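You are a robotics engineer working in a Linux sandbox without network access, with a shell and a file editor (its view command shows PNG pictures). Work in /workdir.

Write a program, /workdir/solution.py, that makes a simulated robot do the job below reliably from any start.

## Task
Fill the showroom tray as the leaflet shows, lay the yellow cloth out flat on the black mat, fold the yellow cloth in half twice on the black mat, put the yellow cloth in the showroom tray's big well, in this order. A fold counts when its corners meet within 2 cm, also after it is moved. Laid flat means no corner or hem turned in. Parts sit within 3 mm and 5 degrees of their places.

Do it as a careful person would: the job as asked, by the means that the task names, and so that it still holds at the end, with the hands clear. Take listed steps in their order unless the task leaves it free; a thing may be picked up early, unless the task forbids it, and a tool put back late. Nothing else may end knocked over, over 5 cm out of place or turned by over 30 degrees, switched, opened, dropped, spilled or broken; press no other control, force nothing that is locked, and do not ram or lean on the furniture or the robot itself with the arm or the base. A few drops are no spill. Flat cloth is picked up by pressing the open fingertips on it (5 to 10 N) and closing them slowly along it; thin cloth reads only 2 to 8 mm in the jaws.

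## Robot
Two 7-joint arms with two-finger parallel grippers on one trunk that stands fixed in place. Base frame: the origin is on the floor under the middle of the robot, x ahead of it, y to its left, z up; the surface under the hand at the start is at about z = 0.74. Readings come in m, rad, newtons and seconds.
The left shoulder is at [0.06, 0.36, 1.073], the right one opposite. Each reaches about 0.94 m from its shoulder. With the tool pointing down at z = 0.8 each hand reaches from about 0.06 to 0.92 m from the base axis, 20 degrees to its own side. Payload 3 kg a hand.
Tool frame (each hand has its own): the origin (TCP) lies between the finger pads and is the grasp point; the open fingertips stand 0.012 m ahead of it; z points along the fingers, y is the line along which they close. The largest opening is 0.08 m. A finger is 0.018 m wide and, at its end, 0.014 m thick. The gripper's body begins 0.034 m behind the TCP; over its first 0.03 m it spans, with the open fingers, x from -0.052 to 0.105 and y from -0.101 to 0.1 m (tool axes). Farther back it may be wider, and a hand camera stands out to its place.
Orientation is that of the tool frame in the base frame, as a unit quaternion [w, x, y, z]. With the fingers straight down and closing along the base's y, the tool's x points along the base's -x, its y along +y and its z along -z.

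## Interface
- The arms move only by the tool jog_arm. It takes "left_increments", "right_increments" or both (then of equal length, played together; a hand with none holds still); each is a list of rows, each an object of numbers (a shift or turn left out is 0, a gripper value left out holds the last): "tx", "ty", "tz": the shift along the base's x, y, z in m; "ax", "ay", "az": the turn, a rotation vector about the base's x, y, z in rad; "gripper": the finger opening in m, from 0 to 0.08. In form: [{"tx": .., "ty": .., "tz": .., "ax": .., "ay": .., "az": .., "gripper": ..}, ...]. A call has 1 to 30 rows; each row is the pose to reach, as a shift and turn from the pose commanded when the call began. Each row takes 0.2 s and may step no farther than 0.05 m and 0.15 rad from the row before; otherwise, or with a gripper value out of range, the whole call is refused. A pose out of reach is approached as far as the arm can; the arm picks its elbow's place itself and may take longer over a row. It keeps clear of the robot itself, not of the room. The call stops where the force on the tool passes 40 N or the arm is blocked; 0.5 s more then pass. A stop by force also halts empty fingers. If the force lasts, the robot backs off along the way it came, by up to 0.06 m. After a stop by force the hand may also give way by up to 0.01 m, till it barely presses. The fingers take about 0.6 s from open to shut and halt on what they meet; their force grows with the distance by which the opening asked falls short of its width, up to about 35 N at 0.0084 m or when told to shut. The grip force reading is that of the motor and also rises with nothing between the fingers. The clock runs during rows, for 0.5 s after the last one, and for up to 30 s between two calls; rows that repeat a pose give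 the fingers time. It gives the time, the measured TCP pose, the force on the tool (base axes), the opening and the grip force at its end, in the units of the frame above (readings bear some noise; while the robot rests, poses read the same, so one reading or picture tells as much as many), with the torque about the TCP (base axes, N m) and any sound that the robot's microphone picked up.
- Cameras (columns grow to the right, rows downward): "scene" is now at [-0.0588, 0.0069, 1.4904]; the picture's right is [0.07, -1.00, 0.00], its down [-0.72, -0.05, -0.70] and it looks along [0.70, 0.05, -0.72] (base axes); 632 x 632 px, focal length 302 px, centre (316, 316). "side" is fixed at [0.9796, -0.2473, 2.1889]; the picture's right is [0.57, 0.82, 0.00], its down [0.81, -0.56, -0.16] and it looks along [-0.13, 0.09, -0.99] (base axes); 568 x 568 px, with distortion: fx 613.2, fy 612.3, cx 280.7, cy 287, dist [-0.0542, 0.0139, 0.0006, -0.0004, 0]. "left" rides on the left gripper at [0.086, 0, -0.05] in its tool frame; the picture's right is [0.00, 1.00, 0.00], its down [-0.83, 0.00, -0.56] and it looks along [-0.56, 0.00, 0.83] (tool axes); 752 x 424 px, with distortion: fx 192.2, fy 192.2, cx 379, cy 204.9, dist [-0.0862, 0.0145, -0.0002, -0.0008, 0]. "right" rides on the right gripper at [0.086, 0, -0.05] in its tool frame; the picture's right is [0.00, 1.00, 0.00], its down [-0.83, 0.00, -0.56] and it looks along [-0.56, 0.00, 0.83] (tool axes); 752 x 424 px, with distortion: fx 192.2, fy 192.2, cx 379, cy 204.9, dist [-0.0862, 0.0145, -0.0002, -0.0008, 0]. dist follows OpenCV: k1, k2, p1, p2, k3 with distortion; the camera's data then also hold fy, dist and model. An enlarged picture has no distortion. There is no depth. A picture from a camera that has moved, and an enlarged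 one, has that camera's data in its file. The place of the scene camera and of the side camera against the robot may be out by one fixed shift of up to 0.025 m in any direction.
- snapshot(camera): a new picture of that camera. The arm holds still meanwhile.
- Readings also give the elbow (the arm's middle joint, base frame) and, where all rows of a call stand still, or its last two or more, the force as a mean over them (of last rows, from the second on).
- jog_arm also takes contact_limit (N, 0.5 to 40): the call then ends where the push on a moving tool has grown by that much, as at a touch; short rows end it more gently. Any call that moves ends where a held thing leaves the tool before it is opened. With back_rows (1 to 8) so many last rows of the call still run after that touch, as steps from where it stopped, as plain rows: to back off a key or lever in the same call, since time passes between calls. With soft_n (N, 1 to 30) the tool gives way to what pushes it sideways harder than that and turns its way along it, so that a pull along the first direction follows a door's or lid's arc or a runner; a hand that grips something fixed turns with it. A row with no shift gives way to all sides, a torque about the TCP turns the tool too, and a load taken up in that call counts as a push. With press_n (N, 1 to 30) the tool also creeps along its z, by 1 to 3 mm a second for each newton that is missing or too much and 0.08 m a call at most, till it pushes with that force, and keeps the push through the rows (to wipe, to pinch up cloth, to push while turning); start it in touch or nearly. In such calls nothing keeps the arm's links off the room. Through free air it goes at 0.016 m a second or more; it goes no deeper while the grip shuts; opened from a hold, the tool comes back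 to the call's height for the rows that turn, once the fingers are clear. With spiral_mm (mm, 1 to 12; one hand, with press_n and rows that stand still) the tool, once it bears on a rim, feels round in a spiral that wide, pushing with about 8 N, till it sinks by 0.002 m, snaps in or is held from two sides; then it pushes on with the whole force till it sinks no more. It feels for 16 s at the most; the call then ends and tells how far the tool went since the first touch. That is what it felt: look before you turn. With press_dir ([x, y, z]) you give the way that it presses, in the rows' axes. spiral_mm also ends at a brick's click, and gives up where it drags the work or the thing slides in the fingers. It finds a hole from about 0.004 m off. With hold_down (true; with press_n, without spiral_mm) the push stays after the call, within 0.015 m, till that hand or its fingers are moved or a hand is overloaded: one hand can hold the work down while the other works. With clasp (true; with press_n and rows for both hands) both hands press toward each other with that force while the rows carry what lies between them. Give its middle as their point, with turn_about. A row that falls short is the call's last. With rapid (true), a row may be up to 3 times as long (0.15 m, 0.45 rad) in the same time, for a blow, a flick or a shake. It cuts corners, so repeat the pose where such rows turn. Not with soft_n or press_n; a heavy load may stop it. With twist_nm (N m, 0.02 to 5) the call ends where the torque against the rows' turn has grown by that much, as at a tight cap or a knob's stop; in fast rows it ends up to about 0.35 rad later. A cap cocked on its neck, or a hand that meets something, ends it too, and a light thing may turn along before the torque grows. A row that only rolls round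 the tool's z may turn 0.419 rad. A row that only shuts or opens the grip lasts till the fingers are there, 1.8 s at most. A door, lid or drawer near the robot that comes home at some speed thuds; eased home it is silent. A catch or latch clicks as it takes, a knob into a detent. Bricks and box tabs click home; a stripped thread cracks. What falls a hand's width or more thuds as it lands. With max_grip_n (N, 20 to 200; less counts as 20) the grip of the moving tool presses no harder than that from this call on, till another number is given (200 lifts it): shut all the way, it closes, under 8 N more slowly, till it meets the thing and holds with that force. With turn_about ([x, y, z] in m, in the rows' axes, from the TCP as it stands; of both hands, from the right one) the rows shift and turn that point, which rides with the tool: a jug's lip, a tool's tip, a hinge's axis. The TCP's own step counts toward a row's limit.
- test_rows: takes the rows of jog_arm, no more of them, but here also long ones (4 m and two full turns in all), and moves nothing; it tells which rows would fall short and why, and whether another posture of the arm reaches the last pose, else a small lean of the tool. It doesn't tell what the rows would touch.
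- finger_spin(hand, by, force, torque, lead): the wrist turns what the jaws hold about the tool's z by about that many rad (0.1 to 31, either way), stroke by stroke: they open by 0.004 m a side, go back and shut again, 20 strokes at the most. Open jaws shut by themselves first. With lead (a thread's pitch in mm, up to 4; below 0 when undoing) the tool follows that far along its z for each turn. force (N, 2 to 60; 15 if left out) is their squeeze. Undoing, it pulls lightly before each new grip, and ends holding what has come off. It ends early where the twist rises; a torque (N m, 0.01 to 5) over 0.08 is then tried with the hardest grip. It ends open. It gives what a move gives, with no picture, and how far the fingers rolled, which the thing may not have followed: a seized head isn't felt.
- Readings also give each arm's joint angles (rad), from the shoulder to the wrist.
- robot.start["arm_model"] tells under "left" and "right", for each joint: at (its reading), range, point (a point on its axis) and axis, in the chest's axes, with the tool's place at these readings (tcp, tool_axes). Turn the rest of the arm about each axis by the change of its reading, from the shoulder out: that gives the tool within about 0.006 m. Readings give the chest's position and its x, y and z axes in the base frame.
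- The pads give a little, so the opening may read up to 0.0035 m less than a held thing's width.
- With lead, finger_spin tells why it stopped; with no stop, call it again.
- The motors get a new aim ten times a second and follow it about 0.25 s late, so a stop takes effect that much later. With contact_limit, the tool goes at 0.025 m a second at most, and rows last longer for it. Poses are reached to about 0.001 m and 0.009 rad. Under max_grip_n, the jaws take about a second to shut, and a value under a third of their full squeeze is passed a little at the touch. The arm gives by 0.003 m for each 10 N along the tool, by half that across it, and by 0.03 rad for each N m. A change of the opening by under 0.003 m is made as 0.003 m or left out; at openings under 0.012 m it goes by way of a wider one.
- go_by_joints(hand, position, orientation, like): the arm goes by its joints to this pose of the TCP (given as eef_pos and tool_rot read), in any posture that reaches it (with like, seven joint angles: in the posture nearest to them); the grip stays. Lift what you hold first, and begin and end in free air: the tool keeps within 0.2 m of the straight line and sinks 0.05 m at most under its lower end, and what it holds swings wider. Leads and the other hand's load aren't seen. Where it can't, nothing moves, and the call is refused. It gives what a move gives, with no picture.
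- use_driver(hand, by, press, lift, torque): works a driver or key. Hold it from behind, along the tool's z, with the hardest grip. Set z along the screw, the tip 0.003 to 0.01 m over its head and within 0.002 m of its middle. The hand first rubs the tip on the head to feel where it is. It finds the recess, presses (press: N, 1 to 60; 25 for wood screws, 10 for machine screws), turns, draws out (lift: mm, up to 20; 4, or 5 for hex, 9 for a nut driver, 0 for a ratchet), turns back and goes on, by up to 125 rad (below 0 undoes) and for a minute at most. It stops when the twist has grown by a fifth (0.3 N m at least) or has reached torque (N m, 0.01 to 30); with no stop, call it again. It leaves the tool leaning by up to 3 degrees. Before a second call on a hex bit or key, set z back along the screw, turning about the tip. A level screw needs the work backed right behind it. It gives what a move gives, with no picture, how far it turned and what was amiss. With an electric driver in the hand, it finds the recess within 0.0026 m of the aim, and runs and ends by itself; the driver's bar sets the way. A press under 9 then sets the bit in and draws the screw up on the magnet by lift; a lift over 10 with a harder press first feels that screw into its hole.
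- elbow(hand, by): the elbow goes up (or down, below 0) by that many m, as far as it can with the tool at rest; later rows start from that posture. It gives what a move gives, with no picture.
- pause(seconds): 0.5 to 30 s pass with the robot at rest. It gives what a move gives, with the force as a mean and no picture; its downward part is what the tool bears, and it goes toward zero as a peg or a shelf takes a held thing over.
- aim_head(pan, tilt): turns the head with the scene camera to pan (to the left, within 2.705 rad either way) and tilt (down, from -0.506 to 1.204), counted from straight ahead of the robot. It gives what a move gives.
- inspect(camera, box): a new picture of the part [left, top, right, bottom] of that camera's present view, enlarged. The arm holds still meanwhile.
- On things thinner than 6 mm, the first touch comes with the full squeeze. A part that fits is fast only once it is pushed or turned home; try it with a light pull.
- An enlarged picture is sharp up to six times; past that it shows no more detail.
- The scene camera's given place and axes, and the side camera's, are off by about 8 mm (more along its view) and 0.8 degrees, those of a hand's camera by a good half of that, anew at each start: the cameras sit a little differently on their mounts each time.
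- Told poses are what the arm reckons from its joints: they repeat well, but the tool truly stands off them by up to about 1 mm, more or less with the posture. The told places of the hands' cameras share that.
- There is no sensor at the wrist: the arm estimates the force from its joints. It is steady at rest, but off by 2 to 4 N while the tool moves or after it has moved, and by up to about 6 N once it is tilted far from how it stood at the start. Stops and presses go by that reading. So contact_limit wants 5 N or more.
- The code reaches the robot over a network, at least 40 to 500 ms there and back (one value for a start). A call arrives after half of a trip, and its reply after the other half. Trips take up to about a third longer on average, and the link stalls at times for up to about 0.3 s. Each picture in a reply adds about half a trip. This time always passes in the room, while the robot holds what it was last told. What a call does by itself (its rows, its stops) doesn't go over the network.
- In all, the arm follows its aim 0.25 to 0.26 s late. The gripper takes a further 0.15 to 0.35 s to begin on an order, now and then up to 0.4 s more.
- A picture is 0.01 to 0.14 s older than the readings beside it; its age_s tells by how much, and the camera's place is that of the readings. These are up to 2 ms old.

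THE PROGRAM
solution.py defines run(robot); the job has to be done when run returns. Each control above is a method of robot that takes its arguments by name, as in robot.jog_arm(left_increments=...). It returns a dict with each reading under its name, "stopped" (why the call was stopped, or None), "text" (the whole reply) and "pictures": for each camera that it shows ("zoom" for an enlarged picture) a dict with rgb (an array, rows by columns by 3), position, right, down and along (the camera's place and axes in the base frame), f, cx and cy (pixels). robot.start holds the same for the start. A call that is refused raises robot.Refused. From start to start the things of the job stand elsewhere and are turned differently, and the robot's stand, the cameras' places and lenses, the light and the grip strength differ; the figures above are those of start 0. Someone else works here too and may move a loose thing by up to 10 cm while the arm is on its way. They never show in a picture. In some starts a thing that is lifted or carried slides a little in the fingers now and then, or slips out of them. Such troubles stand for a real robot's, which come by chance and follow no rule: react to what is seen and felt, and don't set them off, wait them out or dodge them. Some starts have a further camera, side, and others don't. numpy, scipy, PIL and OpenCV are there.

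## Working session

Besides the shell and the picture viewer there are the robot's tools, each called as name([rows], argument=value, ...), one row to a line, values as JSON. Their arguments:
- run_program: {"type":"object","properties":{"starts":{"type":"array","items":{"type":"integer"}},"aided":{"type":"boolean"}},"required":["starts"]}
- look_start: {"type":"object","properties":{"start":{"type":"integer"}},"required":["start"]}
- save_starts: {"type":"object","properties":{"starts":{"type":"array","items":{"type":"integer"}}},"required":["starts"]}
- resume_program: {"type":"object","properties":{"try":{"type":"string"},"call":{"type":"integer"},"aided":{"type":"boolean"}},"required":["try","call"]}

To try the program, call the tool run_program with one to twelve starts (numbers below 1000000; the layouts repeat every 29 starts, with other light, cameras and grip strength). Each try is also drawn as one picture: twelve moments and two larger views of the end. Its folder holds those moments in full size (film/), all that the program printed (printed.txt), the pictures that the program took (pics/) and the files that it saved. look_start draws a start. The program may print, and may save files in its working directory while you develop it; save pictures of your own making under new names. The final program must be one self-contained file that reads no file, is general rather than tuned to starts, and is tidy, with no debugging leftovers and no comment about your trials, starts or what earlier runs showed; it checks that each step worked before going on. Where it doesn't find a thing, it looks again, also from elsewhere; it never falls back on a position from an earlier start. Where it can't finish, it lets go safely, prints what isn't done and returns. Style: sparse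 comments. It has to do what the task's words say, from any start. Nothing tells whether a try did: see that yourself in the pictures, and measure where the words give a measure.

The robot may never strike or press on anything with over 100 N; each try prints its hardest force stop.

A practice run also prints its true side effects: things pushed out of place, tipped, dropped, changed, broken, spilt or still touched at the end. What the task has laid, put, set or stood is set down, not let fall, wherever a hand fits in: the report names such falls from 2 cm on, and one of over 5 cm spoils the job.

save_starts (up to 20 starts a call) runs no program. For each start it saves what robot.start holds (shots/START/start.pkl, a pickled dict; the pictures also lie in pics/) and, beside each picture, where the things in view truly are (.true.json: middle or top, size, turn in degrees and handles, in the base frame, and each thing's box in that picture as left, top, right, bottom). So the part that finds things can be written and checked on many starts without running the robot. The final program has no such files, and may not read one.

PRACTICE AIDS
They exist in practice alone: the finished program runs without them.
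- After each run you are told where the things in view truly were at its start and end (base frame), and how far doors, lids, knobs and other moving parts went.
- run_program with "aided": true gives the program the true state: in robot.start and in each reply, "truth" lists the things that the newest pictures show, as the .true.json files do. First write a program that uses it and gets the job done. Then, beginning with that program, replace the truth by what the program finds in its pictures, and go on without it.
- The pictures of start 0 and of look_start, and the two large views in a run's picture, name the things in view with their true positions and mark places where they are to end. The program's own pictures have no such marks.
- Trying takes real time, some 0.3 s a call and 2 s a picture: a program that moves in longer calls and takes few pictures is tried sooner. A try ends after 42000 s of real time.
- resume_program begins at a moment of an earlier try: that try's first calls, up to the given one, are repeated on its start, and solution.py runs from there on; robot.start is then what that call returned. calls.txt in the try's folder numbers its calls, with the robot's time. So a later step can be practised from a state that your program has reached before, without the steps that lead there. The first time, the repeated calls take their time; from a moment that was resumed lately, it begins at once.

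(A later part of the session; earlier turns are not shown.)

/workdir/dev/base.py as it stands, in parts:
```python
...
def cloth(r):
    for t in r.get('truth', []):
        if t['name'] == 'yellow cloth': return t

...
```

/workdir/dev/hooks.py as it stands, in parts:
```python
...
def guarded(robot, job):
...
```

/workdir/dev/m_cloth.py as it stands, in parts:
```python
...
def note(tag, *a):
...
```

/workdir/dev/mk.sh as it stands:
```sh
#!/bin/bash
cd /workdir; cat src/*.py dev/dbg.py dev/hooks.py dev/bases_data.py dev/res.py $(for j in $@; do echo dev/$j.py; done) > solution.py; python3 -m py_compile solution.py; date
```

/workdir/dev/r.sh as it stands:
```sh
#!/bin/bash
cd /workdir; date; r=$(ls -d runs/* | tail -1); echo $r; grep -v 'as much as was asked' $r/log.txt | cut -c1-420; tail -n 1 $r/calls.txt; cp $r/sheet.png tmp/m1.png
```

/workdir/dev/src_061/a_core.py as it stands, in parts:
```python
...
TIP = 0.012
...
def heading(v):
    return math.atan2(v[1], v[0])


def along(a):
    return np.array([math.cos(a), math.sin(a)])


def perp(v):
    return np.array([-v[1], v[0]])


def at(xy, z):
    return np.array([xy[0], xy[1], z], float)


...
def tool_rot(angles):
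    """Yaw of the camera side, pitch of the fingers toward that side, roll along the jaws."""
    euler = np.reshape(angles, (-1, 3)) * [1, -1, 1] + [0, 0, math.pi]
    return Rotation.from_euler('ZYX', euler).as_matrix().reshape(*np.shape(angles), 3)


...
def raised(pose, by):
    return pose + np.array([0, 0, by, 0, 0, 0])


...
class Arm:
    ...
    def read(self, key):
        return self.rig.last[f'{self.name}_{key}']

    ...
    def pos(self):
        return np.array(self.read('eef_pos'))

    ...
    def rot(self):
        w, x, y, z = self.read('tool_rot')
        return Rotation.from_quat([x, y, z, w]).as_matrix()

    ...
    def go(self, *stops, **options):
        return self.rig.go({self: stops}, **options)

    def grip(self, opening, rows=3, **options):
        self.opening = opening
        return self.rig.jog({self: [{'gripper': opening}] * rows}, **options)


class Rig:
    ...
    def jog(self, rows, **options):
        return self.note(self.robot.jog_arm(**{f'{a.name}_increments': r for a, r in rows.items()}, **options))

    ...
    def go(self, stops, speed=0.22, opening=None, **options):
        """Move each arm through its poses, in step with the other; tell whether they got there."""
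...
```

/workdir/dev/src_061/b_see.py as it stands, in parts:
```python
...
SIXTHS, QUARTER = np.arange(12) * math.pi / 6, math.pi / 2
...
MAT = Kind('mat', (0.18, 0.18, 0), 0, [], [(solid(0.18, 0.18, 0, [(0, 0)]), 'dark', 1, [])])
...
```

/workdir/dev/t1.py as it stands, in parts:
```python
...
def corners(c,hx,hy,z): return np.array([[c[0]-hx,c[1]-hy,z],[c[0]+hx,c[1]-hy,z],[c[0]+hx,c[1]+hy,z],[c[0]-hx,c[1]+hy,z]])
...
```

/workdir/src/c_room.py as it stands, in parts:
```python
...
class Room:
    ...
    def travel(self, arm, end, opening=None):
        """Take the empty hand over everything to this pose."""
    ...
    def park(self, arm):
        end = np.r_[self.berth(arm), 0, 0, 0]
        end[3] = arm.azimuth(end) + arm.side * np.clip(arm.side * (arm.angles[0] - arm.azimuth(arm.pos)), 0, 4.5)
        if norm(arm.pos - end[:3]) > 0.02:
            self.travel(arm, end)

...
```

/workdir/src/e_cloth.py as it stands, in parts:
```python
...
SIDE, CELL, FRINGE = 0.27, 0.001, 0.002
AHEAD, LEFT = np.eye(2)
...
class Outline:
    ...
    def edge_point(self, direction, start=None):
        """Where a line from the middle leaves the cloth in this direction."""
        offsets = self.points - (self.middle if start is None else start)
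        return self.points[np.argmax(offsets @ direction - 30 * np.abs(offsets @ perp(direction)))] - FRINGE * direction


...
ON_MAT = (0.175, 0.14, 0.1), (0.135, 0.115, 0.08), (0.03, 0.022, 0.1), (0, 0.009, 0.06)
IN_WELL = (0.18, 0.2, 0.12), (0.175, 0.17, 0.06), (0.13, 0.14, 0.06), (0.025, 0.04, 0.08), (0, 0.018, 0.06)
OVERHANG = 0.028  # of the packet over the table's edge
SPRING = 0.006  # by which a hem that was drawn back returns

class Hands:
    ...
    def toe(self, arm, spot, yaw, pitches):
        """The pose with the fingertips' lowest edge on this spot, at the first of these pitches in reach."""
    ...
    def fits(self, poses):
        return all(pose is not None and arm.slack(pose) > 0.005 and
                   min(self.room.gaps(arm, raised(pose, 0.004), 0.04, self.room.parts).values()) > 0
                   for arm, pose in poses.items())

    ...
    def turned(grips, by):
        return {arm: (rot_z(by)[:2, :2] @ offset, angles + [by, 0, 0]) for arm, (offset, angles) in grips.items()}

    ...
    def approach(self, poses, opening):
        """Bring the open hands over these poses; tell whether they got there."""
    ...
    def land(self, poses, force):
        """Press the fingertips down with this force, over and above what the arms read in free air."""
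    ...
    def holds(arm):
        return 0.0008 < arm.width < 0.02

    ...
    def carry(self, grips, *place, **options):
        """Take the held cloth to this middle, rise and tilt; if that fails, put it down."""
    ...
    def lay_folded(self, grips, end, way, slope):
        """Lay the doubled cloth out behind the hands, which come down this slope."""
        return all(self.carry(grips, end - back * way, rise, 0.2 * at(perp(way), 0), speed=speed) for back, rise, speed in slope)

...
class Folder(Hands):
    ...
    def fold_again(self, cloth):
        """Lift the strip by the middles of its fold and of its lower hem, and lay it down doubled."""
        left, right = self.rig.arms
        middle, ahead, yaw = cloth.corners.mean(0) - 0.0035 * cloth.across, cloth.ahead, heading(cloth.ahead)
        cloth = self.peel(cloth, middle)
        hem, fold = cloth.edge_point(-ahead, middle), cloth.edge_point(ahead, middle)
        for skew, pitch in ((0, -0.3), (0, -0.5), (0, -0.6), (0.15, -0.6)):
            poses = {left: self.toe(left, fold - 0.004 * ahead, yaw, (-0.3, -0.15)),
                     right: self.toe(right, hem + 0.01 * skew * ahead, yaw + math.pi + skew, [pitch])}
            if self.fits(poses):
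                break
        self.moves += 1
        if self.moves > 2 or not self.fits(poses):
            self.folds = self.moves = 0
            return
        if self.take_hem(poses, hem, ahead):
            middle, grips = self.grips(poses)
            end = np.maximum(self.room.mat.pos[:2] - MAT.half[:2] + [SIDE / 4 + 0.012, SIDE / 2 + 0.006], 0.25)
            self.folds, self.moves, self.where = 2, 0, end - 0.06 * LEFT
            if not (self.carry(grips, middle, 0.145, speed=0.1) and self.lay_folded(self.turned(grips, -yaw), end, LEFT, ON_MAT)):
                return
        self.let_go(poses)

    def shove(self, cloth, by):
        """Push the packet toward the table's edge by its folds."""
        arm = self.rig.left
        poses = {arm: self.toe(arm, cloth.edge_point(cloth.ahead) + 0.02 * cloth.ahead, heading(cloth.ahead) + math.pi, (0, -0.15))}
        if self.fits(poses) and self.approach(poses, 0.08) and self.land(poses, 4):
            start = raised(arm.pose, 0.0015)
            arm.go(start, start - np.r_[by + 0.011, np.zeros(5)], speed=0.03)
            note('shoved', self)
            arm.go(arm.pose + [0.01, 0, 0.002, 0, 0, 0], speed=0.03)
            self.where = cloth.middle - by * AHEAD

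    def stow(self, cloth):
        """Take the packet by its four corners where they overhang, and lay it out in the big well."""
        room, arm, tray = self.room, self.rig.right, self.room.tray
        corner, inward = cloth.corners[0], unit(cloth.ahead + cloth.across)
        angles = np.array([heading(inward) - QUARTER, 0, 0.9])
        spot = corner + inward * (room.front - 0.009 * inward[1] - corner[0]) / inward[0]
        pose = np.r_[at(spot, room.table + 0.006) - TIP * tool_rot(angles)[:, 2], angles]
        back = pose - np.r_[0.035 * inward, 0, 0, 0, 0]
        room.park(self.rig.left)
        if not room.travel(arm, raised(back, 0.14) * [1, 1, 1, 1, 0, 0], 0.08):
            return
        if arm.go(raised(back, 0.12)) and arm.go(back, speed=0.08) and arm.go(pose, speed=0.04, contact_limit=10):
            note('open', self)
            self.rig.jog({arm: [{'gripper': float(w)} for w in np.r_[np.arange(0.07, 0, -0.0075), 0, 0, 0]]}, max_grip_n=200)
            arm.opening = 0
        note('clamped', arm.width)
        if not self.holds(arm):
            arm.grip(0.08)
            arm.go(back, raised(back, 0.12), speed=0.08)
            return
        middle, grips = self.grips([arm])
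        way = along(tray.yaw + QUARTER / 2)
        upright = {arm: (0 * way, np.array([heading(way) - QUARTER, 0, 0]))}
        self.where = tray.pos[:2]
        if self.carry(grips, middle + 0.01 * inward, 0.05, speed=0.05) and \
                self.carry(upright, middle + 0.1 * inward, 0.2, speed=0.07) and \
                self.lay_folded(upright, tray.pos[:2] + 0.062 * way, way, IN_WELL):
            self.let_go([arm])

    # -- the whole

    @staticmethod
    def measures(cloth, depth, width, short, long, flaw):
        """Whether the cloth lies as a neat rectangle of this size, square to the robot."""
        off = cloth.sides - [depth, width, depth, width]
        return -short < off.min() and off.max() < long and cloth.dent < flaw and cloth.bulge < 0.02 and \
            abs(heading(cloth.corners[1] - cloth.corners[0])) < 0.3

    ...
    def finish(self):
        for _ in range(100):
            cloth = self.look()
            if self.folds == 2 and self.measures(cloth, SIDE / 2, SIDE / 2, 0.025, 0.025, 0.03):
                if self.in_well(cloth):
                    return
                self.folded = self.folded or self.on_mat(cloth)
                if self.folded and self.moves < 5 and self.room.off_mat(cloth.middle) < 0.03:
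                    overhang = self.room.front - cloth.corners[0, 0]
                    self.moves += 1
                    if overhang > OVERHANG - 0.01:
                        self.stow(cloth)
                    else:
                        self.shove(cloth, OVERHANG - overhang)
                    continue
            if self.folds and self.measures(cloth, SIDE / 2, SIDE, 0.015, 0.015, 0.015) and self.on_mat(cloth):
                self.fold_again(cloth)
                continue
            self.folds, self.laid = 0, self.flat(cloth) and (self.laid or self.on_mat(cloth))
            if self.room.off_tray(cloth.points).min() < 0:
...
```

View /workdir/tmp/m1.png

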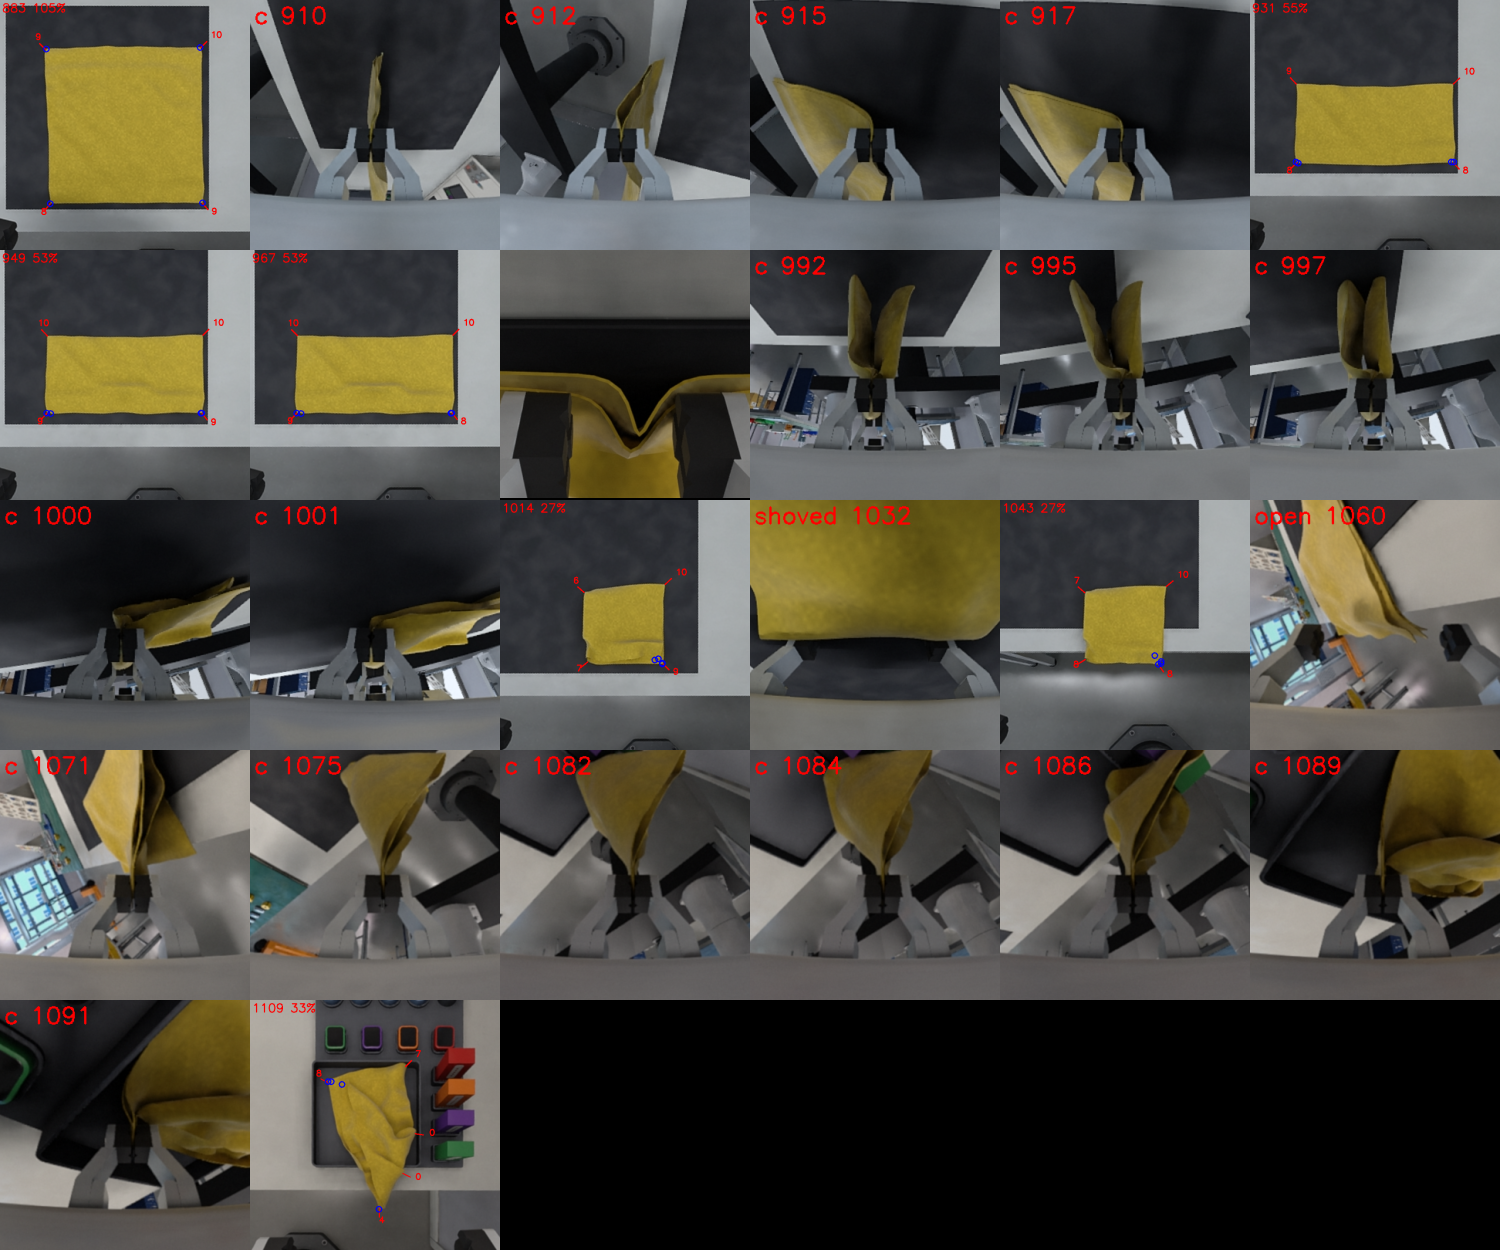

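```bash
cd /workdir && cat > dev/q.py <<'EOF'
def job(robot):
    rig = Rig(robot); arm = rig.right
    print(np.array(robot.start['arm_model']['right']['range']).tolist(), arm.stretch, arm.hand_length, arm.hand_offset)
    rig.left.go(np.r_[0.45, 0.55, 1.05, rig.left.angles])
    arm.go(np.r_[0.42, -0.2, 1.0, -1.3, 0, 0])
    for x in (0.508, 0.558):
      for y in (0.0, 0.11, 0.21):
        for h in (0.1, 0.26, 0.4):
          for roll in (1.3, 1.55):
            ang = np.array([h - QUARTER, 0, roll]); pose = np.r_[np.array([x, y, 0.743]) - TIP * tool_rot(ang)[:, 2], ang]
            back = pose - np.r_[0.05 * along(h), 0, 0, 0, 0]
            ps = [raised(back, 0.16) * [1, 1, 1, 1, 0, 0], raised(back, 0.12), back, pose]
            rows = []
            for p in ps:
                t = Rotation.from_matrix(tool_rot(p[3:]) @ arm.rot.T).as_rotvec()
                rows.append(dict(zip(('tx', 'ty', 'tz', 'ax', 'ay', 'az'), map(float, np.r_[p[:3] - arm.pos, t]))))
            r = robot.test_rows(right_increments=rows)
            print(x, y, h, roll, r['text'].replace('\n', ' | ')[:230])
def run(robot): guarded(robot, job)
EOF
dev/mk.sh q; sed -n '/^class Room/,/def find_tray/p' src/c_room.py | head -150; grep -n "HAND" src/*.py | head
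```

```text
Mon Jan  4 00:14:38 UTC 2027
class Room:
    def __init__(self, rig):
        self.rig = rig
        self.table = 0.74
        self.tray = self.leaflet = self.mat = None
        self.parts, self.fronts = [], []

    # -- free space

    @property
    def front(self):
        """How far ahead the table begins."""
        return float(np.median(self.fronts or [self.mat.pos[0] - MAT.half[0] - 0.04]))

    def off_mat(self, xy):
        return rim_distance((xy - self.mat.pos[:2]) @ self.mat.rot[:2, :2], MAT.half, 0)

    def off_tray(self, xy):
        return rim_distance((xy - self.tray.pos[:2]) @ self.tray.rot[:2, :2] - PLATE_MIDDLE, PLATE_HALF, 0)

    def floor(self, xy):
        return self.table + TRAY_FLOOR * (self.off_tray(xy) < 0)

    def clearance(self, points):
        """How far these points keep from the table, and from the leaflet and the wall by the tray."""
        gap = points[..., 2] - self.table - 0.002
        if self.fronts:
            gap = np.maximum(gap, self.front - 0.01 - points[..., 0])
        if self.leaflet:
            foot, normal = self.leaflet
            side = points[..., 1] - foot[1]
            gap = np.min([gap, np.maximum((points - foot) @ normal, side - LEAFLET_END), side - WALL], axis=0)
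        return gap

    def gaps(self, arm, poses, opening, parts, load=None):
        """For each pose, how far the hand and its load keep from each of the parts, and (None) from the rest."""
        poses = np.asarray(poses, float).reshape(-1, 6)
        rots, wrist = tool_rot(poses[:, 3:]), arm.wrist(poses)
        corners = poses[:, None, :3] + BODY_CORNERS @ rots.transpose(0, 2, 1)
        rest = np.minimum(self.clearance(corners).min(1), self.clearance(wrist) - 0.07) - 0.005
        skins = {part: part.world(part.kind.skin) for part in parts}
        skins[None] = self.tray.world(TRAY_SKIN) if self.tray else np.zeros((1, 3))
        low, high = poses[:, :3].min(0) - [0.25, 0.25, 0.12], poses[:, :3].max(0) + 0.25
        gaps = {}
        for owner, points in skins.items():
            points = points[((points > low) & (points < high)).all(1)]
            local = ((points - poses[:, None, :3]) @ rots).astype(np.float32)
            gap = np.linalg.norm(points[::4] - wrist[:, None], axis=-1).min(1, initial=1) - 0.07
            if load:
                gap = np.minimum(gap, box_gap((local - load.pos) @ load.rot, -load.kind.half, load.kind.half).min(1, initial=1))
            local[..., 1] = np.abs(local[..., 1])
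            for box in np.r_[BODY, FINGER + [0, opening / 2, 0]].astype(np.float32):
                wide = 0.003 * bool(owner and owner.kind.tall and box[0, 2] < -0.05)
                gap = np.minimum(gap, box_gap(local, *box).min(1, initial=1) - wide)
            gaps[owner] = gap
        gaps[None] = np.minimum(gaps[None], rest)
        return gaps

    def gap(self, arm, poses, opening, parts=None, load=None):
        apart = np.linalg.norm(np.reshape(poses, (-1, 6))[:, :2] - self.rig.other(arm).pos[:2], axis=1) - 0.24
        return np.min([apart, *self.gaps(arm, poses, opening, self.parts if parts is None else parts, load).values()], axis=0)

    def route(self, arm, start, end, heights, *shape):
        """Stops from over the start to over the end, at the first of these heights that has a free way."""
        vias = lattice(np.arange(0.55, 0.9, 0.05), (start[1] + end[1]) / 2 + np.arange(-0.25, 0.26, 0.05), [0])[:, :2]
        detour = np.linalg.norm(vias - start[:2], axis=1) + np.linalg.norm(vias - end[:2], axis=1)
        for z in heights:
            a, b = level(start, z), level(end, z)
            ways = [[a, b]]
            for via in vias[np.argsort(detour)][:25]:
                ways += [[a, np.r_[via, z, (a[3:] + b[3:]) / 2], b], [a, np.r_[via, a[2:]], np.r_[via, b[2:]], b]]
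            needed = min(0.008, self.gap(arm, [a, b], *shape).min() - 0.001)
            spare = min(0.008, arm.slack([a, b]).min() - 0.002)
            if needed < 0.001:
                continue
            for way in ways:
                poses = np.concatenate([np.linspace(p, q, 1 + row_count(q - p, 0.05)) for p, q in zip(way, way[1:])])
                if arm.slack(poses).min() >= spare and all(self.gap(arm, some, *shape).min() >= needed
                                                           for some in (poses[::5], poses)):
                    return way
        return None

    def travel(self, arm, end, opening=None):
        """Take the empty hand over everything to this pose."""
        self.untwist(arm)
        z = max(min(arm.pos[2], end[2]), self.table + 0.11)
        way = self.route(arm, arm.pose, end, (z, z + 0.05, z + 0.1), opening or arm.opening)
        if way is None:
            return False
        if arm.pos[2] < way[0][2] - 0.002:
            if not arm.go(way[0]):
                return False
        return arm.go(*way[1:-1], *([way[-1]] if end[2] < way[-1][2] - 0.002 else []), end, opening=opening)

    def untwist(self, arm):
        """Bring a shoulder or wrist that has wound itself up back into the plain posture."""
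        joints = arm.read('joint angles')
        if abs(joints[2]) > 1.2 or abs(joints[4]) > 1.6 or arm.angles[1] > 1:
            high = level(arm.pose, max(arm.pos[2], self.table + 0.24))
            arm.go(high)
            high[:2], high[4:] = arm.shoulder[:2] + 0.62 * along(arm.azimuth(high)), 0
            try:
                arm.settle(high)
            except self.rig.robot.Refused:
                pass

    def berth(self, arm):
        return np.array([0.6, 0.55 if arm.side > 0 else self.tray.pos[1] - 0.06, self.table + 0.24])

    def park(self, arm):
        end = np.r_[self.berth(arm), 0, 0, 0]
        end[3] = arm.azimuth(end) + arm.side * np.clip(arm.side * (arm.angles[0] - arm.azimuth(arm.pos)), 0, 4.5)
        if norm(arm.pos - end[:3]) > 0.02:
            self.travel(arm, end)

    # -- looking

    def aim(self, arm, target, eyes, opening=None, yaws=np.arange(24) * math.pi / 12):
        """Put the hand's camera at the first of these places from which it can face the target."""
        for eye in eyes:
            angles = lattice(yaws, (0, 0.2, 0.4, 0.6, 0.75), [0])
            rots = tool_rot(angles)
            poses = arm.unwrap(np.c_[eye - rots @ LENS_PLACE, angles])
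            off = np.arccos(np.clip(rots @ LENS_AXIS @ unit(target - eye), -1, 1))
            good = (off < 0.3) & (arm.slack(poses) > 0.012) & (poses[:, 2] > self.table + 0.1) & \
                (self.gap(arm, poses, 0.08) > 0.008)
            cost = np.where(good, off + 0.15 * np.abs(poses[:, 3] - arm.angles[0]), np.inf)
            if good.any() and self.travel(arm, poses[np.argmin(cost)], opening):
                return True
        return False

    def look_down(self, arm, spot, half, over=0.3 * UP):
        target = at(spot, self.table)
        back = at(unit(arm.shoulder[:2] - target[:2]), 0)
        if self.aim(arm, target, [target + over + back * d for d in (0, 0.05, 0.1, 0.18, 0.26)], opening=0.08):
            return [arm.camera.zoom(cube(target, [half, half, 0]))]
        return []

    def find_tray(self):
src/d_tray.py:6:IN_HAND = np.array([0.003, 0.0003, 0.003, 0.005, 0.01, 0.005])
src/d_tray.py:370:        fit([seen], [view], play=IN_HAND, frame=arm.rot, reaches=(0.008, 0.006, 0.004, 0.002, 0.001, 0.001))
```

run_program(starts=[125], aided=true)

```text
start 125: the program ran to its end; ended at 15 s after 38 calls; force stops 0; side effects: none; picture: runs/072_start125/film.png
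truly, at the start (base frame, m): small cleaner bottle middle [0.73, -0.048, 0.78], turned -48.0 degrees; round watch charger middle [0.648, -0.053, 0.746], turned 93.0 degrees; green watch head middle [0.708, -0.19, 0.745], turned -86.0 degrees; green strap pack middle [0.847, -0.052, 0.772], turned -18.0 degrees; round watch charger middle [0.608, -0.191, 0.746], turned 22.0 degrees; purple watch head middle [0.811, -0.186, 0.745], turned 3.0 degrees; purple strap pack middle [0.695, 0.028, 0.772], turned -106.0 degrees; round watch charger middle [0.636, -0.11, 0.746], turned 170.0 degrees; orange watch head middle [0.758, -0.118, 0.745], turned -154.0 degrees; orange strap pack middle [0.759, -0.207, 0.772], turned -94.0 degrees; round watch charger middle [0.572, -0.1, 0.746], turned 0.0 degrees; red watch head middle [0.854, -0.114, 0.745], turned 129.0 degrees; red strap pack middle [0.594, 0.017, 0.772], turned -64.0 degrees; yellow cloth middle [0.724, 0.243, 0.76], its own corners [[0.724, 0.34, 0.743], [0.71, 0.249, 0.743], [0.711, 0.106, 0.743], [0.654, 0.266, 0.744]], 28% lying open; black mat top [0.73, 0.24, 0.742], turned -90.0 degrees; showroom tray's big well top [0.638, -0.335, 0.748], turned -90.0 degrees
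truly, at the end (base frame, m): small cleaner bottle middle [0.73, -0.048, 0.78], turned -48.0 degrees; round watch charger middle [0.648, -0.053, 0.746], turned 93.0 degrees; green watch head middle [0.708, -0.19, 0.745], turned -86.0 degrees; green strap pack middle [0.847, -0.052, 0.772], turned -18.0 degrees; round watch charger middle [0.608, -0.191, 0.746], turned 22.0 degrees; purple watch head middle [0.811, -0.186, 0.745], turned 3.0 degrees; purple strap pack middle [0.695, 0.028, 0.772], turned -106.0 degrees; round watch charger middle [0.636, -0.11, 0.746], turned 170.0 degrees; orange watch head middle [0.758, -0.118, 0.745], turned -154.0 degrees; orange strap pack middle [0.759, -0.207, 0.772], turned -94.0 degrees; round watch charger middle [0.572, -0.1, 0.746], turned 0.0 degrees; red watch head middle [0.854, -0.114, 0.745], turned 129.0 degrees; red strap pack middle [0.594, 0.017, 0.772], turned -64.0 degrees; yellow cloth middle [0.724, 0.243, 0.76], its own corners [[0.724, 0.34, 0.743], [0.71, 0.249, 0.743], [0.711, 0.106, 0.743], [0.654, 0.266, 0.744]], 28% lying open; black mat top [0.73, 0.24, 0.742], turned -90.0 degrees; showroom tray's big well top [0.638, -0.335, 0.748], turned -90.0 degrees
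None
```

```bash
cd /workdir && cat runs/072*/log.txt | cut -c1-260; grep -n "^BODY\|^FINGER" -A3 src/*.py | head -20
```

```text
[[-2.86234, 2.86234], [-1.72788, 1.72788], [-2.86234, 2.86234], [0.10472, 3.03687], [-2.86234, 2.86234], [-0.57596, 3.12414], [-3.64774, 2.07694]] 0.7192798817742971 0.20698530999999998 0.08811748659717832
0.508 0.0 0.1 1.3 every row is in reach
0.508 0.0 0.1 1.55 right hand would fall short: row 3 (row 3: the arm would meet the robot's body; short by 0.006 m and 0.0 rad; another posture of the arm reaches the last pose)
0.508 0.0 0.26 1.3 every row is in reach
0.508 0.0 0.26 1.55 every row is in reach
0.508 0.0 0.4 1.3 every row is in reach
0.508 0.0 0.4 1.55 every row is in reach
0.508 0.11 0.1 1.3 every row is in reach
0.508 0.11 0.1 1.55 right hand would fall short: row 3 (row 3: the arm would meet the robot's body; short by 0.004 m and 0.0 rad; another posture of the arm reaches the last pose)
0.508 0.11 0.26 1.3 every row is in reach
0.508 0.11 0.26 1.55 every row is in reach
0.508 0.11 0.4 1.3 every row is in reach
0.508 0.11 0.4 1.55 every row is in reach
0.508 0.21 0.1 1.3 every row is in reach
0.508 0.21 0.1 1.55 every row is in reach
0.508 0.21 0.26 1.3 every row is in reach
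0.508 0.21 0.26 1.55 every row is in reach
0.508 0.21 0.4 1.3 every row is in reach
0.508 0.21 0.4 1.55 every row is in reach
0.558 0.0 0.1 1.3 every row is in reach
0.558 0.0 0.1 1.55 every row is in reach
0.558 0.0 0.26 1.3 every row is in reach
0.558 0.0 0.26 1.55 every row is in reach
0.558 0.0 0.4 1.3 every row is in reach
0.558 0.0 0.4 1.55 every row is in reach
0.558 0.11 0.1 1.3 every row is in reach
0.558 0.11 0.1 1.55 every row is in reach
0.558 0.11 0.26 1.3 every row is in reach
0.558 0.11 0.26 1.55 every row is in reach
0.558 0.11 0.4 1.3 every row is in reach
0.558 0.11 0.4 1.55 every row is in reach
0.558 0.21 0.1 1.3 every row is in reach
0.558 0.21 0.1 1.55 every row is in reach
0.558 0.21 0.26 1.3 every row is in reach
0.558 0.21 0.26 1.55 every row is in reach
0.558 0.21 0.4 1.3 every row is in reach
0.558 0.21 0.4 1.55 every row is in reach
src/c_room.py:22:BODY = np.array([[[-0.052, 0, -0.126], [0.034, 0.101, -0.034]], [[0, 0, -0.086], [0.105, 0.028, -0.034]],
src/c_room.py-23-                 [[-0.058, 0, -0.24], [0.058, 0.058, -0.105]]])
src/c_room.py:24:FINGER = np.array([[[-0.009, 0, -0.002], [0.009, 0.015, TIP]], [[-0.0105, 0, -0.016], [0.0105, 0.02, -0.002]],
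src/c_room.py-25-                   [[-0.0105, 0, -0.034], [0.0105, 0.028, -0.016]]])
src/c_room.py:26:BODY_CORNERS = np.concatenate([lattice(box[:, 0], box[1, 1] * np.array([-1, 1]), box[:, 2]) for box in BODY])
src/c_room.py-27-
src/c_room.py-28-
src/c_room.py-29-def box_gap(points, low, high):
```

```bash
cd /workdir && cp src/e_cloth.py dev/e_cloth_071.txt && python3 - <<'EOF'
from dev.ed import *
p='src/e_cloth.py'
sub(p,
("""IN_WELL = (0.18, 0.2, 0.12), (0.175, 0.17, 0.06), (0.13, 0.14, 0.06), (0.025, 0.04, 0.08), (0, 0.018, 0.06)
OVERHANG = 0.028  # of the packet over the table's edge
""","""IN_WELL = (0.16, 0.2, 0.12), (0.16, 0.16, 0.05), (0.12, 0.13, 0.06), (0.025, 0.04, 0.08), (0, 0.018, 0.06)
SLANT = 0.28  # heading of the folded packet's diagonal, from its four loose corners
OVERHANG = 0.045  # of those corners over the table's edge
"""),
("""            end = np.maximum(self.room.mat.pos[:2] - MAT.half[:2] + [SIDE / 4 + 0.012, SIDE / 2 + 0.006], 0.25)
            self.folds, self.moves, self.where = 2, 0, end - 0.06 * LEFT
            if not (self.carry(grips, middle, 0.145, speed=0.1) and self.lay_folded(self.turned(grips, -yaw), end, LEFT, ON_MAT)):
                return
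""","""            self.folds, self.moves, self.where = 2, 0, self.room.mat.pos[:2] - MAT.half[:2] + [0.105, 0.115]
            way, steps = along(SLANT - QUARTER / 2), [self.turned(grips, by) for by in np.linspace(0, SLANT + QUARTER / 2 - yaw, 4)]
            if not (all(self.carry(step, middle, 0.145, speed=0.1) for step in steps) and
                    self.lay_folded(steps[-1], self.where + SIDE / 4 * way, way, ON_MAT)):
                return
"""),
("""        return -short < off.min() and off.max() < long and cloth.dent < flaw and cloth.bulge < 0.02 and \\
            abs(heading(cloth.corners[1] - cloth.corners[0])) < 0.3
""","""        return -short < off.min() and off.max() < long and cloth.dent < flaw and cloth.bulge < 0.02 and \\
            (width < SIDE or abs(heading(cloth.corners[1] - cloth.corners[0])) < 0.3)
"""),
("""                    overhang = self.room.front - cloth.corners[0, 0]
                    self.moves += 1
                    if overhang > OVERHANG - 0.01:
""","""                    overhang = self.room.front - cloth.corners[:, 0].min()
                    self.moves += 1
                    if overhang > OVERHANG - 0.018:
"""))
s=open(p).read()
a=s.index("    def shove(self"); b=s.index("    # -- the whole")
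s=s[:a]+'''    def shove(self, cloth, by):
        """Push the packet toward the table's edge, a finger on each of its folds."""
        arm, inward = self.rig.left, along(SLANT)
        spot = np.mean([cloth.edge_point(inward, cloth.middle + aside * perp(inward)) for aside in (-0.04, 0.04)], axis=0)
        poses = {arm: self.toe(arm, spot + 0.025 * inward, SLANT + math.pi, (0, -0.15))}
        if self.fits(poses) and self.approach(poses, 0.08) and self.land(poses, 4):
            start = raised(arm.pose, 0.0015)
            arm.go(start, start - np.r_[(by + 0.018) * inward, 0, 0, 0, 0], speed=0.03)
            note('shoved', self)
            arm.go(arm.pose + np.r_[0.015 * inward, 0.002, 0, 0, 0], speed=0.03)
            self.where = cloth.middle - by * inward

    def stow(self, cloth):
        """Take the packet by its four corners where they overhang, and lay it out in the big well."""
        room, arm, tray = self.room, self.rig.right, self.room.tray
        corner, inward, angles = min(cloth.corners, key=lambda p: p[0]), along(SLANT), np.array([SLANT - QUARTER, 0, 1.5])
        spot = corner + (cloth.middle - corner) * min(room.front - 0.006 - corner[0], 0.036) / (cloth.middle - corner)[0]
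        pose = np.r_[at(spot, room.table + 0.003) - TIP * tool_rot(angles)[:, 2], angles]
        back = pose - np.r_[0.045 * inward, 0, 0, 0, 0]
        room.park(self.rig.left)
        if not room.travel(arm, raised(back, 0.16) * [1, 1, 1, 1, 0, 0], 0.08):
            return
        if arm.go(raised(back, 0.12)) and arm.go(back, speed=0.08) and arm.go(pose, speed=0.04, contact_limit=12):
            note('open', self)
            self.rig.jog({arm: [{'gripper': float(w)} for w in np.r_[np.arange(0.07, 0, -0.005), 0, 0, 0]]}, max_grip_n=200)
            arm.opening = 0
            note('open', self)
        note('clamped', arm.width)
        if not self.holds(arm):
            arm.grip(0.08)
            arm.go(back, raised(back, 0.12), speed=0.08)
            return
        middle, grips = self.grips([arm])
        way = along(tray.yaw + QUARTER / 2)
        upright = {arm: (0 * way, np.array([heading(way) - QUARTER, 0, 0]))}
        self.where = tray.pos[:2]
        if self.carry(grips, middle + 0.01 * inward, 0.05, speed=0.05) and \\
                self.carry(upright, middle + 0.1 * inward, 0.2, speed=0.06) and \\
                self.lay_folded(upright, tray.pos[:2] + 0.052 * way, way, IN_WELL):
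            arm.grip(0.02, rows=5)
            arm.go(*[arm.pose + np.r_[ahead * way, up, 0, 0, 0] for ahead, up in ((0.02, 0.015), (0.04, 0.05))], speed=0.03)
            note('open', self)

'''+s[b:]
open(p,'w').write(s)
EOF
dev/mk.sh m_cloth u
```

```text
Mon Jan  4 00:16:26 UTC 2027
```

resume_program(try="048_start125", call=450, aided=true)

```text
start 125: the program ran to its end; ended at 1164 s after 134 calls; force stops 0; side effects: none; picture: runs/073_start125/film.png
truly, at the start (base frame, m): small cleaner bottle middle [0.73, -0.048, 0.78], turned -48.0 degrees; round watch charger middle [0.648, -0.053, 0.746], turned 93.0 degrees; green watch head middle [0.708, -0.19, 0.745], turned -86.0 degrees; green strap pack middle [0.847, -0.052, 0.772], turned -18.0 degrees; round watch charger middle [0.608, -0.191, 0.746], turned 22.0 degrees; purple watch head middle [0.811, -0.186, 0.745], turned 3.0 degrees; purple strap pack middle [0.695, 0.028, 0.772], turned -106.0 degrees; round watch charger middle [0.636, -0.11, 0.746], turned 170.0 degrees; orange watch head middle [0.758, -0.118, 0.745], turned -154.0 degrees; orange strap pack middle [0.759, -0.207, 0.772], turned -94.0 degrees; round watch charger middle [0.572, -0.1, 0.746], turned 0.0 degrees; red watch head middle [0.854, -0.114, 0.745], turned 129.0 degrees; red strap pack middle [0.594, 0.017, 0.772], turned -64.0 degrees; yellow cloth middle [0.724, 0.243, 0.76], its own corners [[0.724, 0.34, 0.743], [0.71, 0.249, 0.743], [0.711, 0.106, 0.743], [0.654, 0.266, 0.744]], 28% lying open; black mat top [0.73, 0.24, 0.742], turned -90.0 degrees; showroom tray's big well top [0.638, -0.335, 0.748], turned -90.0 degrees
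truly, at the end (base frame, m): small cleaner bottle middle [0.848, -0.475, 0.788], turned -48.0 degrees; round watch charger middle [0.848, -0.425, 0.754], turned 3.0 degrees; green watch head middle [0.77, -0.282, 0.753], turned -90.0 degrees; green strap pack middle [0.574, -0.469, 0.78], turned -90.0 degrees; round watch charger middle [0.848, -0.275, 0.754], turned 22.0 degrees; purple watch head middle [0.77, -0.345, 0.753], turned -90.0 degrees; purple strap pack middle [0.618, -0.47, 0.78], turned -90.0 degrees; round watch charger middle [0.848, -0.375, 0.754], turned -85.0 degrees; orange watch head middle [0.77, -0.406, 0.753], turned -90.0 degrees; orange strap pack middle [0.662, -0.471, 0.78], turned -90.0 degrees; round watch charger middle [0.849, -0.324, 0.754], turned 30.0 degrees; red watch head middle [0.77, -0.467, 0.753], turned -91.0 degrees; red strap pack middle [0.706, -0.471, 0.78], turned -90.0 degrees; yellow cloth middle [0.593, 0.146, 0.751], its own corners [[0.497, 0.11, 0.739], [0.514, 0.134, 0.741], [0.531, 0.142, 0.741], [0.497, 0.112, 0.741]], 26% lying open; black mat top [0.73, 0.24, 0.742], turned -90.0 degrees; showroom tray's big well top [0.638, -0.335, 0.748], turned -90.0 degrees
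Trouble('limit')
```

```bash
cd /workdir && dev/r.sh | tail -n +10
```

```text
933 LOOK f1 55% at [635 207] sides [137 275 140 278] diag [310 309] dent 4 bulge 7 | open 0.52 gaps [274   4 274   5 278 270] top 0.75 [[571, 346, 743], [569, 72, 743], [569, 68, 744], [568, 342, 744]]
933  > fold_again
950 LOOK f1 53% at [636 207] sides [138 271 136 276] diag [305 307] dent 4 bulge 5 | open 0.5 gaps [274   2 267   9 275 266] top 0.754 [[571, 346, 743], [569, 72, 743], [570, 71, 745], [568, 338, 744]]
950   bare 6.7
967 LOOK f1 53% at [636 207] sides [138 274 134 275] diag [304 308] dent 2 bulge 5 | open 0.5 gaps [274   2 265   9 274 265] top 0.755 [[571, 346, 743], [569, 72, 743], [570, 72, 745], [569, 337, 744]]
967   bare 12.7
    under 0.00 [260   4 256   5 261 255]
    pinched 0.002 0.0025 | 4:6.2/0.4 4:5.8/0.4 7:6.6/-0.0,5.5/0.4
994    c [[580, 194, 760], [597, 197, 762], [609, 184, 772], [588, 204, 765]] max 33 [0.002, 0.0025]
996    c [[583, 181, 760], [597, 191, 762], [616, 183, 770], [587, 193, 765]] max 35 [0.002, 0.0025]
997    c [[595, 164, 759], [605, 179, 761], [626, 178, 769], [594, 177, 764]] max 35 [0.002, 0.0025]
999    c [[615, 153, 760], [615, 170, 762], [635, 178, 770], [608, 164, 765]] max 34 [0.002, 0.0025]
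1001    c [[548, 177, 756], [548, 188, 756], [567, 197, 763], [540, 189, 761]] max 28 [0.002, 0.0025]
1003    c [[546, 171, 741], [564, 179, 743], [586, 184, 743], [545, 183, 741]] max 42 [0.002, 0.0025]
1006    c [[553, 162, 743], [573, 177, 743], [594, 178, 743], [554, 164, 744]] max 44 [0.002, 0.0025]
1008    c [[576, 150, 743], [592, 170, 743], [607, 174, 743], [578, 152, 744]] max 39 [0.002, 0.0027]
1023 LOOK f2 28% at [669 173] sides [141 122 143 137] diag [192 193] dent 0 bulge 10 | open 0.25 gaps [28 15 38  3 41 25] top 0.772 [[575, 149, 743], [592, 171, 743], [607, 174, 743], [576, 152, 744]]
1023  > shove
1041    shoved [[502, 114, 740], [519, 138, 741], [535, 145, 741], [503, 116, 741]] max 45 [0.0798, 0.0795]
1053 LOOK f2 29% at [596 149] sides [143 126 150 136] diag [197 195] dent 0 bulge 9 | open 0.25 gaps [29 17 43  2 45 27] top 0.782 [[503, 114, 740], [519, 138, 741], [535, 145, 741], [503, 116, 741]]
1053  > shove
1069    shoved [[498, 110, 740], [514, 134, 741], [531, 142, 741], [498, 112, 741]] max 46 [0.08, 0.0795]
1081 LOOK f2 29% at [591 147] sides [143 128 149 135] diag [200 193] dent 1 bulge 8 | open 0.25 gaps [29 19 45  2 46 27] top 0.784 [[498, 110, 740], [514, 134, 741], [531, 142, 741], [498, 112, 741]]
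1081  > shove
1097    shoved [[498, 110, 740], [514, 134, 741], [531, 142, 741], [498, 112, 741]] max 46 [0.08, 0.0795]
1108 LOOK f2 29% at [591 147] sides [144 126 150 135] diag [201 193] dent 0 bulge 9 | open 0.26 gaps [29 19 45  2 46 27] top 0.782 [[498, 110, 740], [514, 134, 741], [531, 142, 741], [498, 112, 741]]
1108  > shove
1124    shoved [[498, 110, 740], [514, 134, 741], [531, 142, 741], [498, 112, 741]] max 46 [0.08, 0.0795]
1136 LOOK f2 29% at [591 147] sides [142 126 150 138] diag [200 193] dent 1 bulge 9 | open 0.26 gaps [29 19 45  2 46 27] top 0.782 [[498, 110, 740], [514, 134, 741], [531, 142, 741], [498, 112, 741]]
1136  > shove
1152    shoved [[497, 110, 739], [513, 134, 741], [531, 142, 741], [497, 112, 741]] max 47 [0.08, 0.0795]
1163 LOOK f2 29% at [590 147] sides [144 127 151 134] diag [201 193] dent 1 bulge 9 | open 0.26 gaps [29 19 45  3 47 28] top 0.781 [[497, 110, 739], [514, 134, 741], [531, 142, 741], [497, 112, 741]]
Traceback (most recent call last):
  File "solution.py", line 2352, in guarded
    end = job(robot)
  File "solution.py", line 2449, in job
    F.finish(); return 'done'
    ~~~~~~~~^^
  File "solution.py", line 2206, in finish
    cloth = self.look()
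  File "solution.py", line 1916, in look
    note('look', cloth, self)
    ~~~~^^^^^^^^^^^^^^^^^^^^^
  File "solution.py", line 2412, in note
    if len(STUCK) >= LIMIT[0]: raise Trouble('limit')
                               ^^^^^^^^^^^^^^^^^^^^^^
<run_path>.Trouble: limit
584 1163.6 s inspect
```

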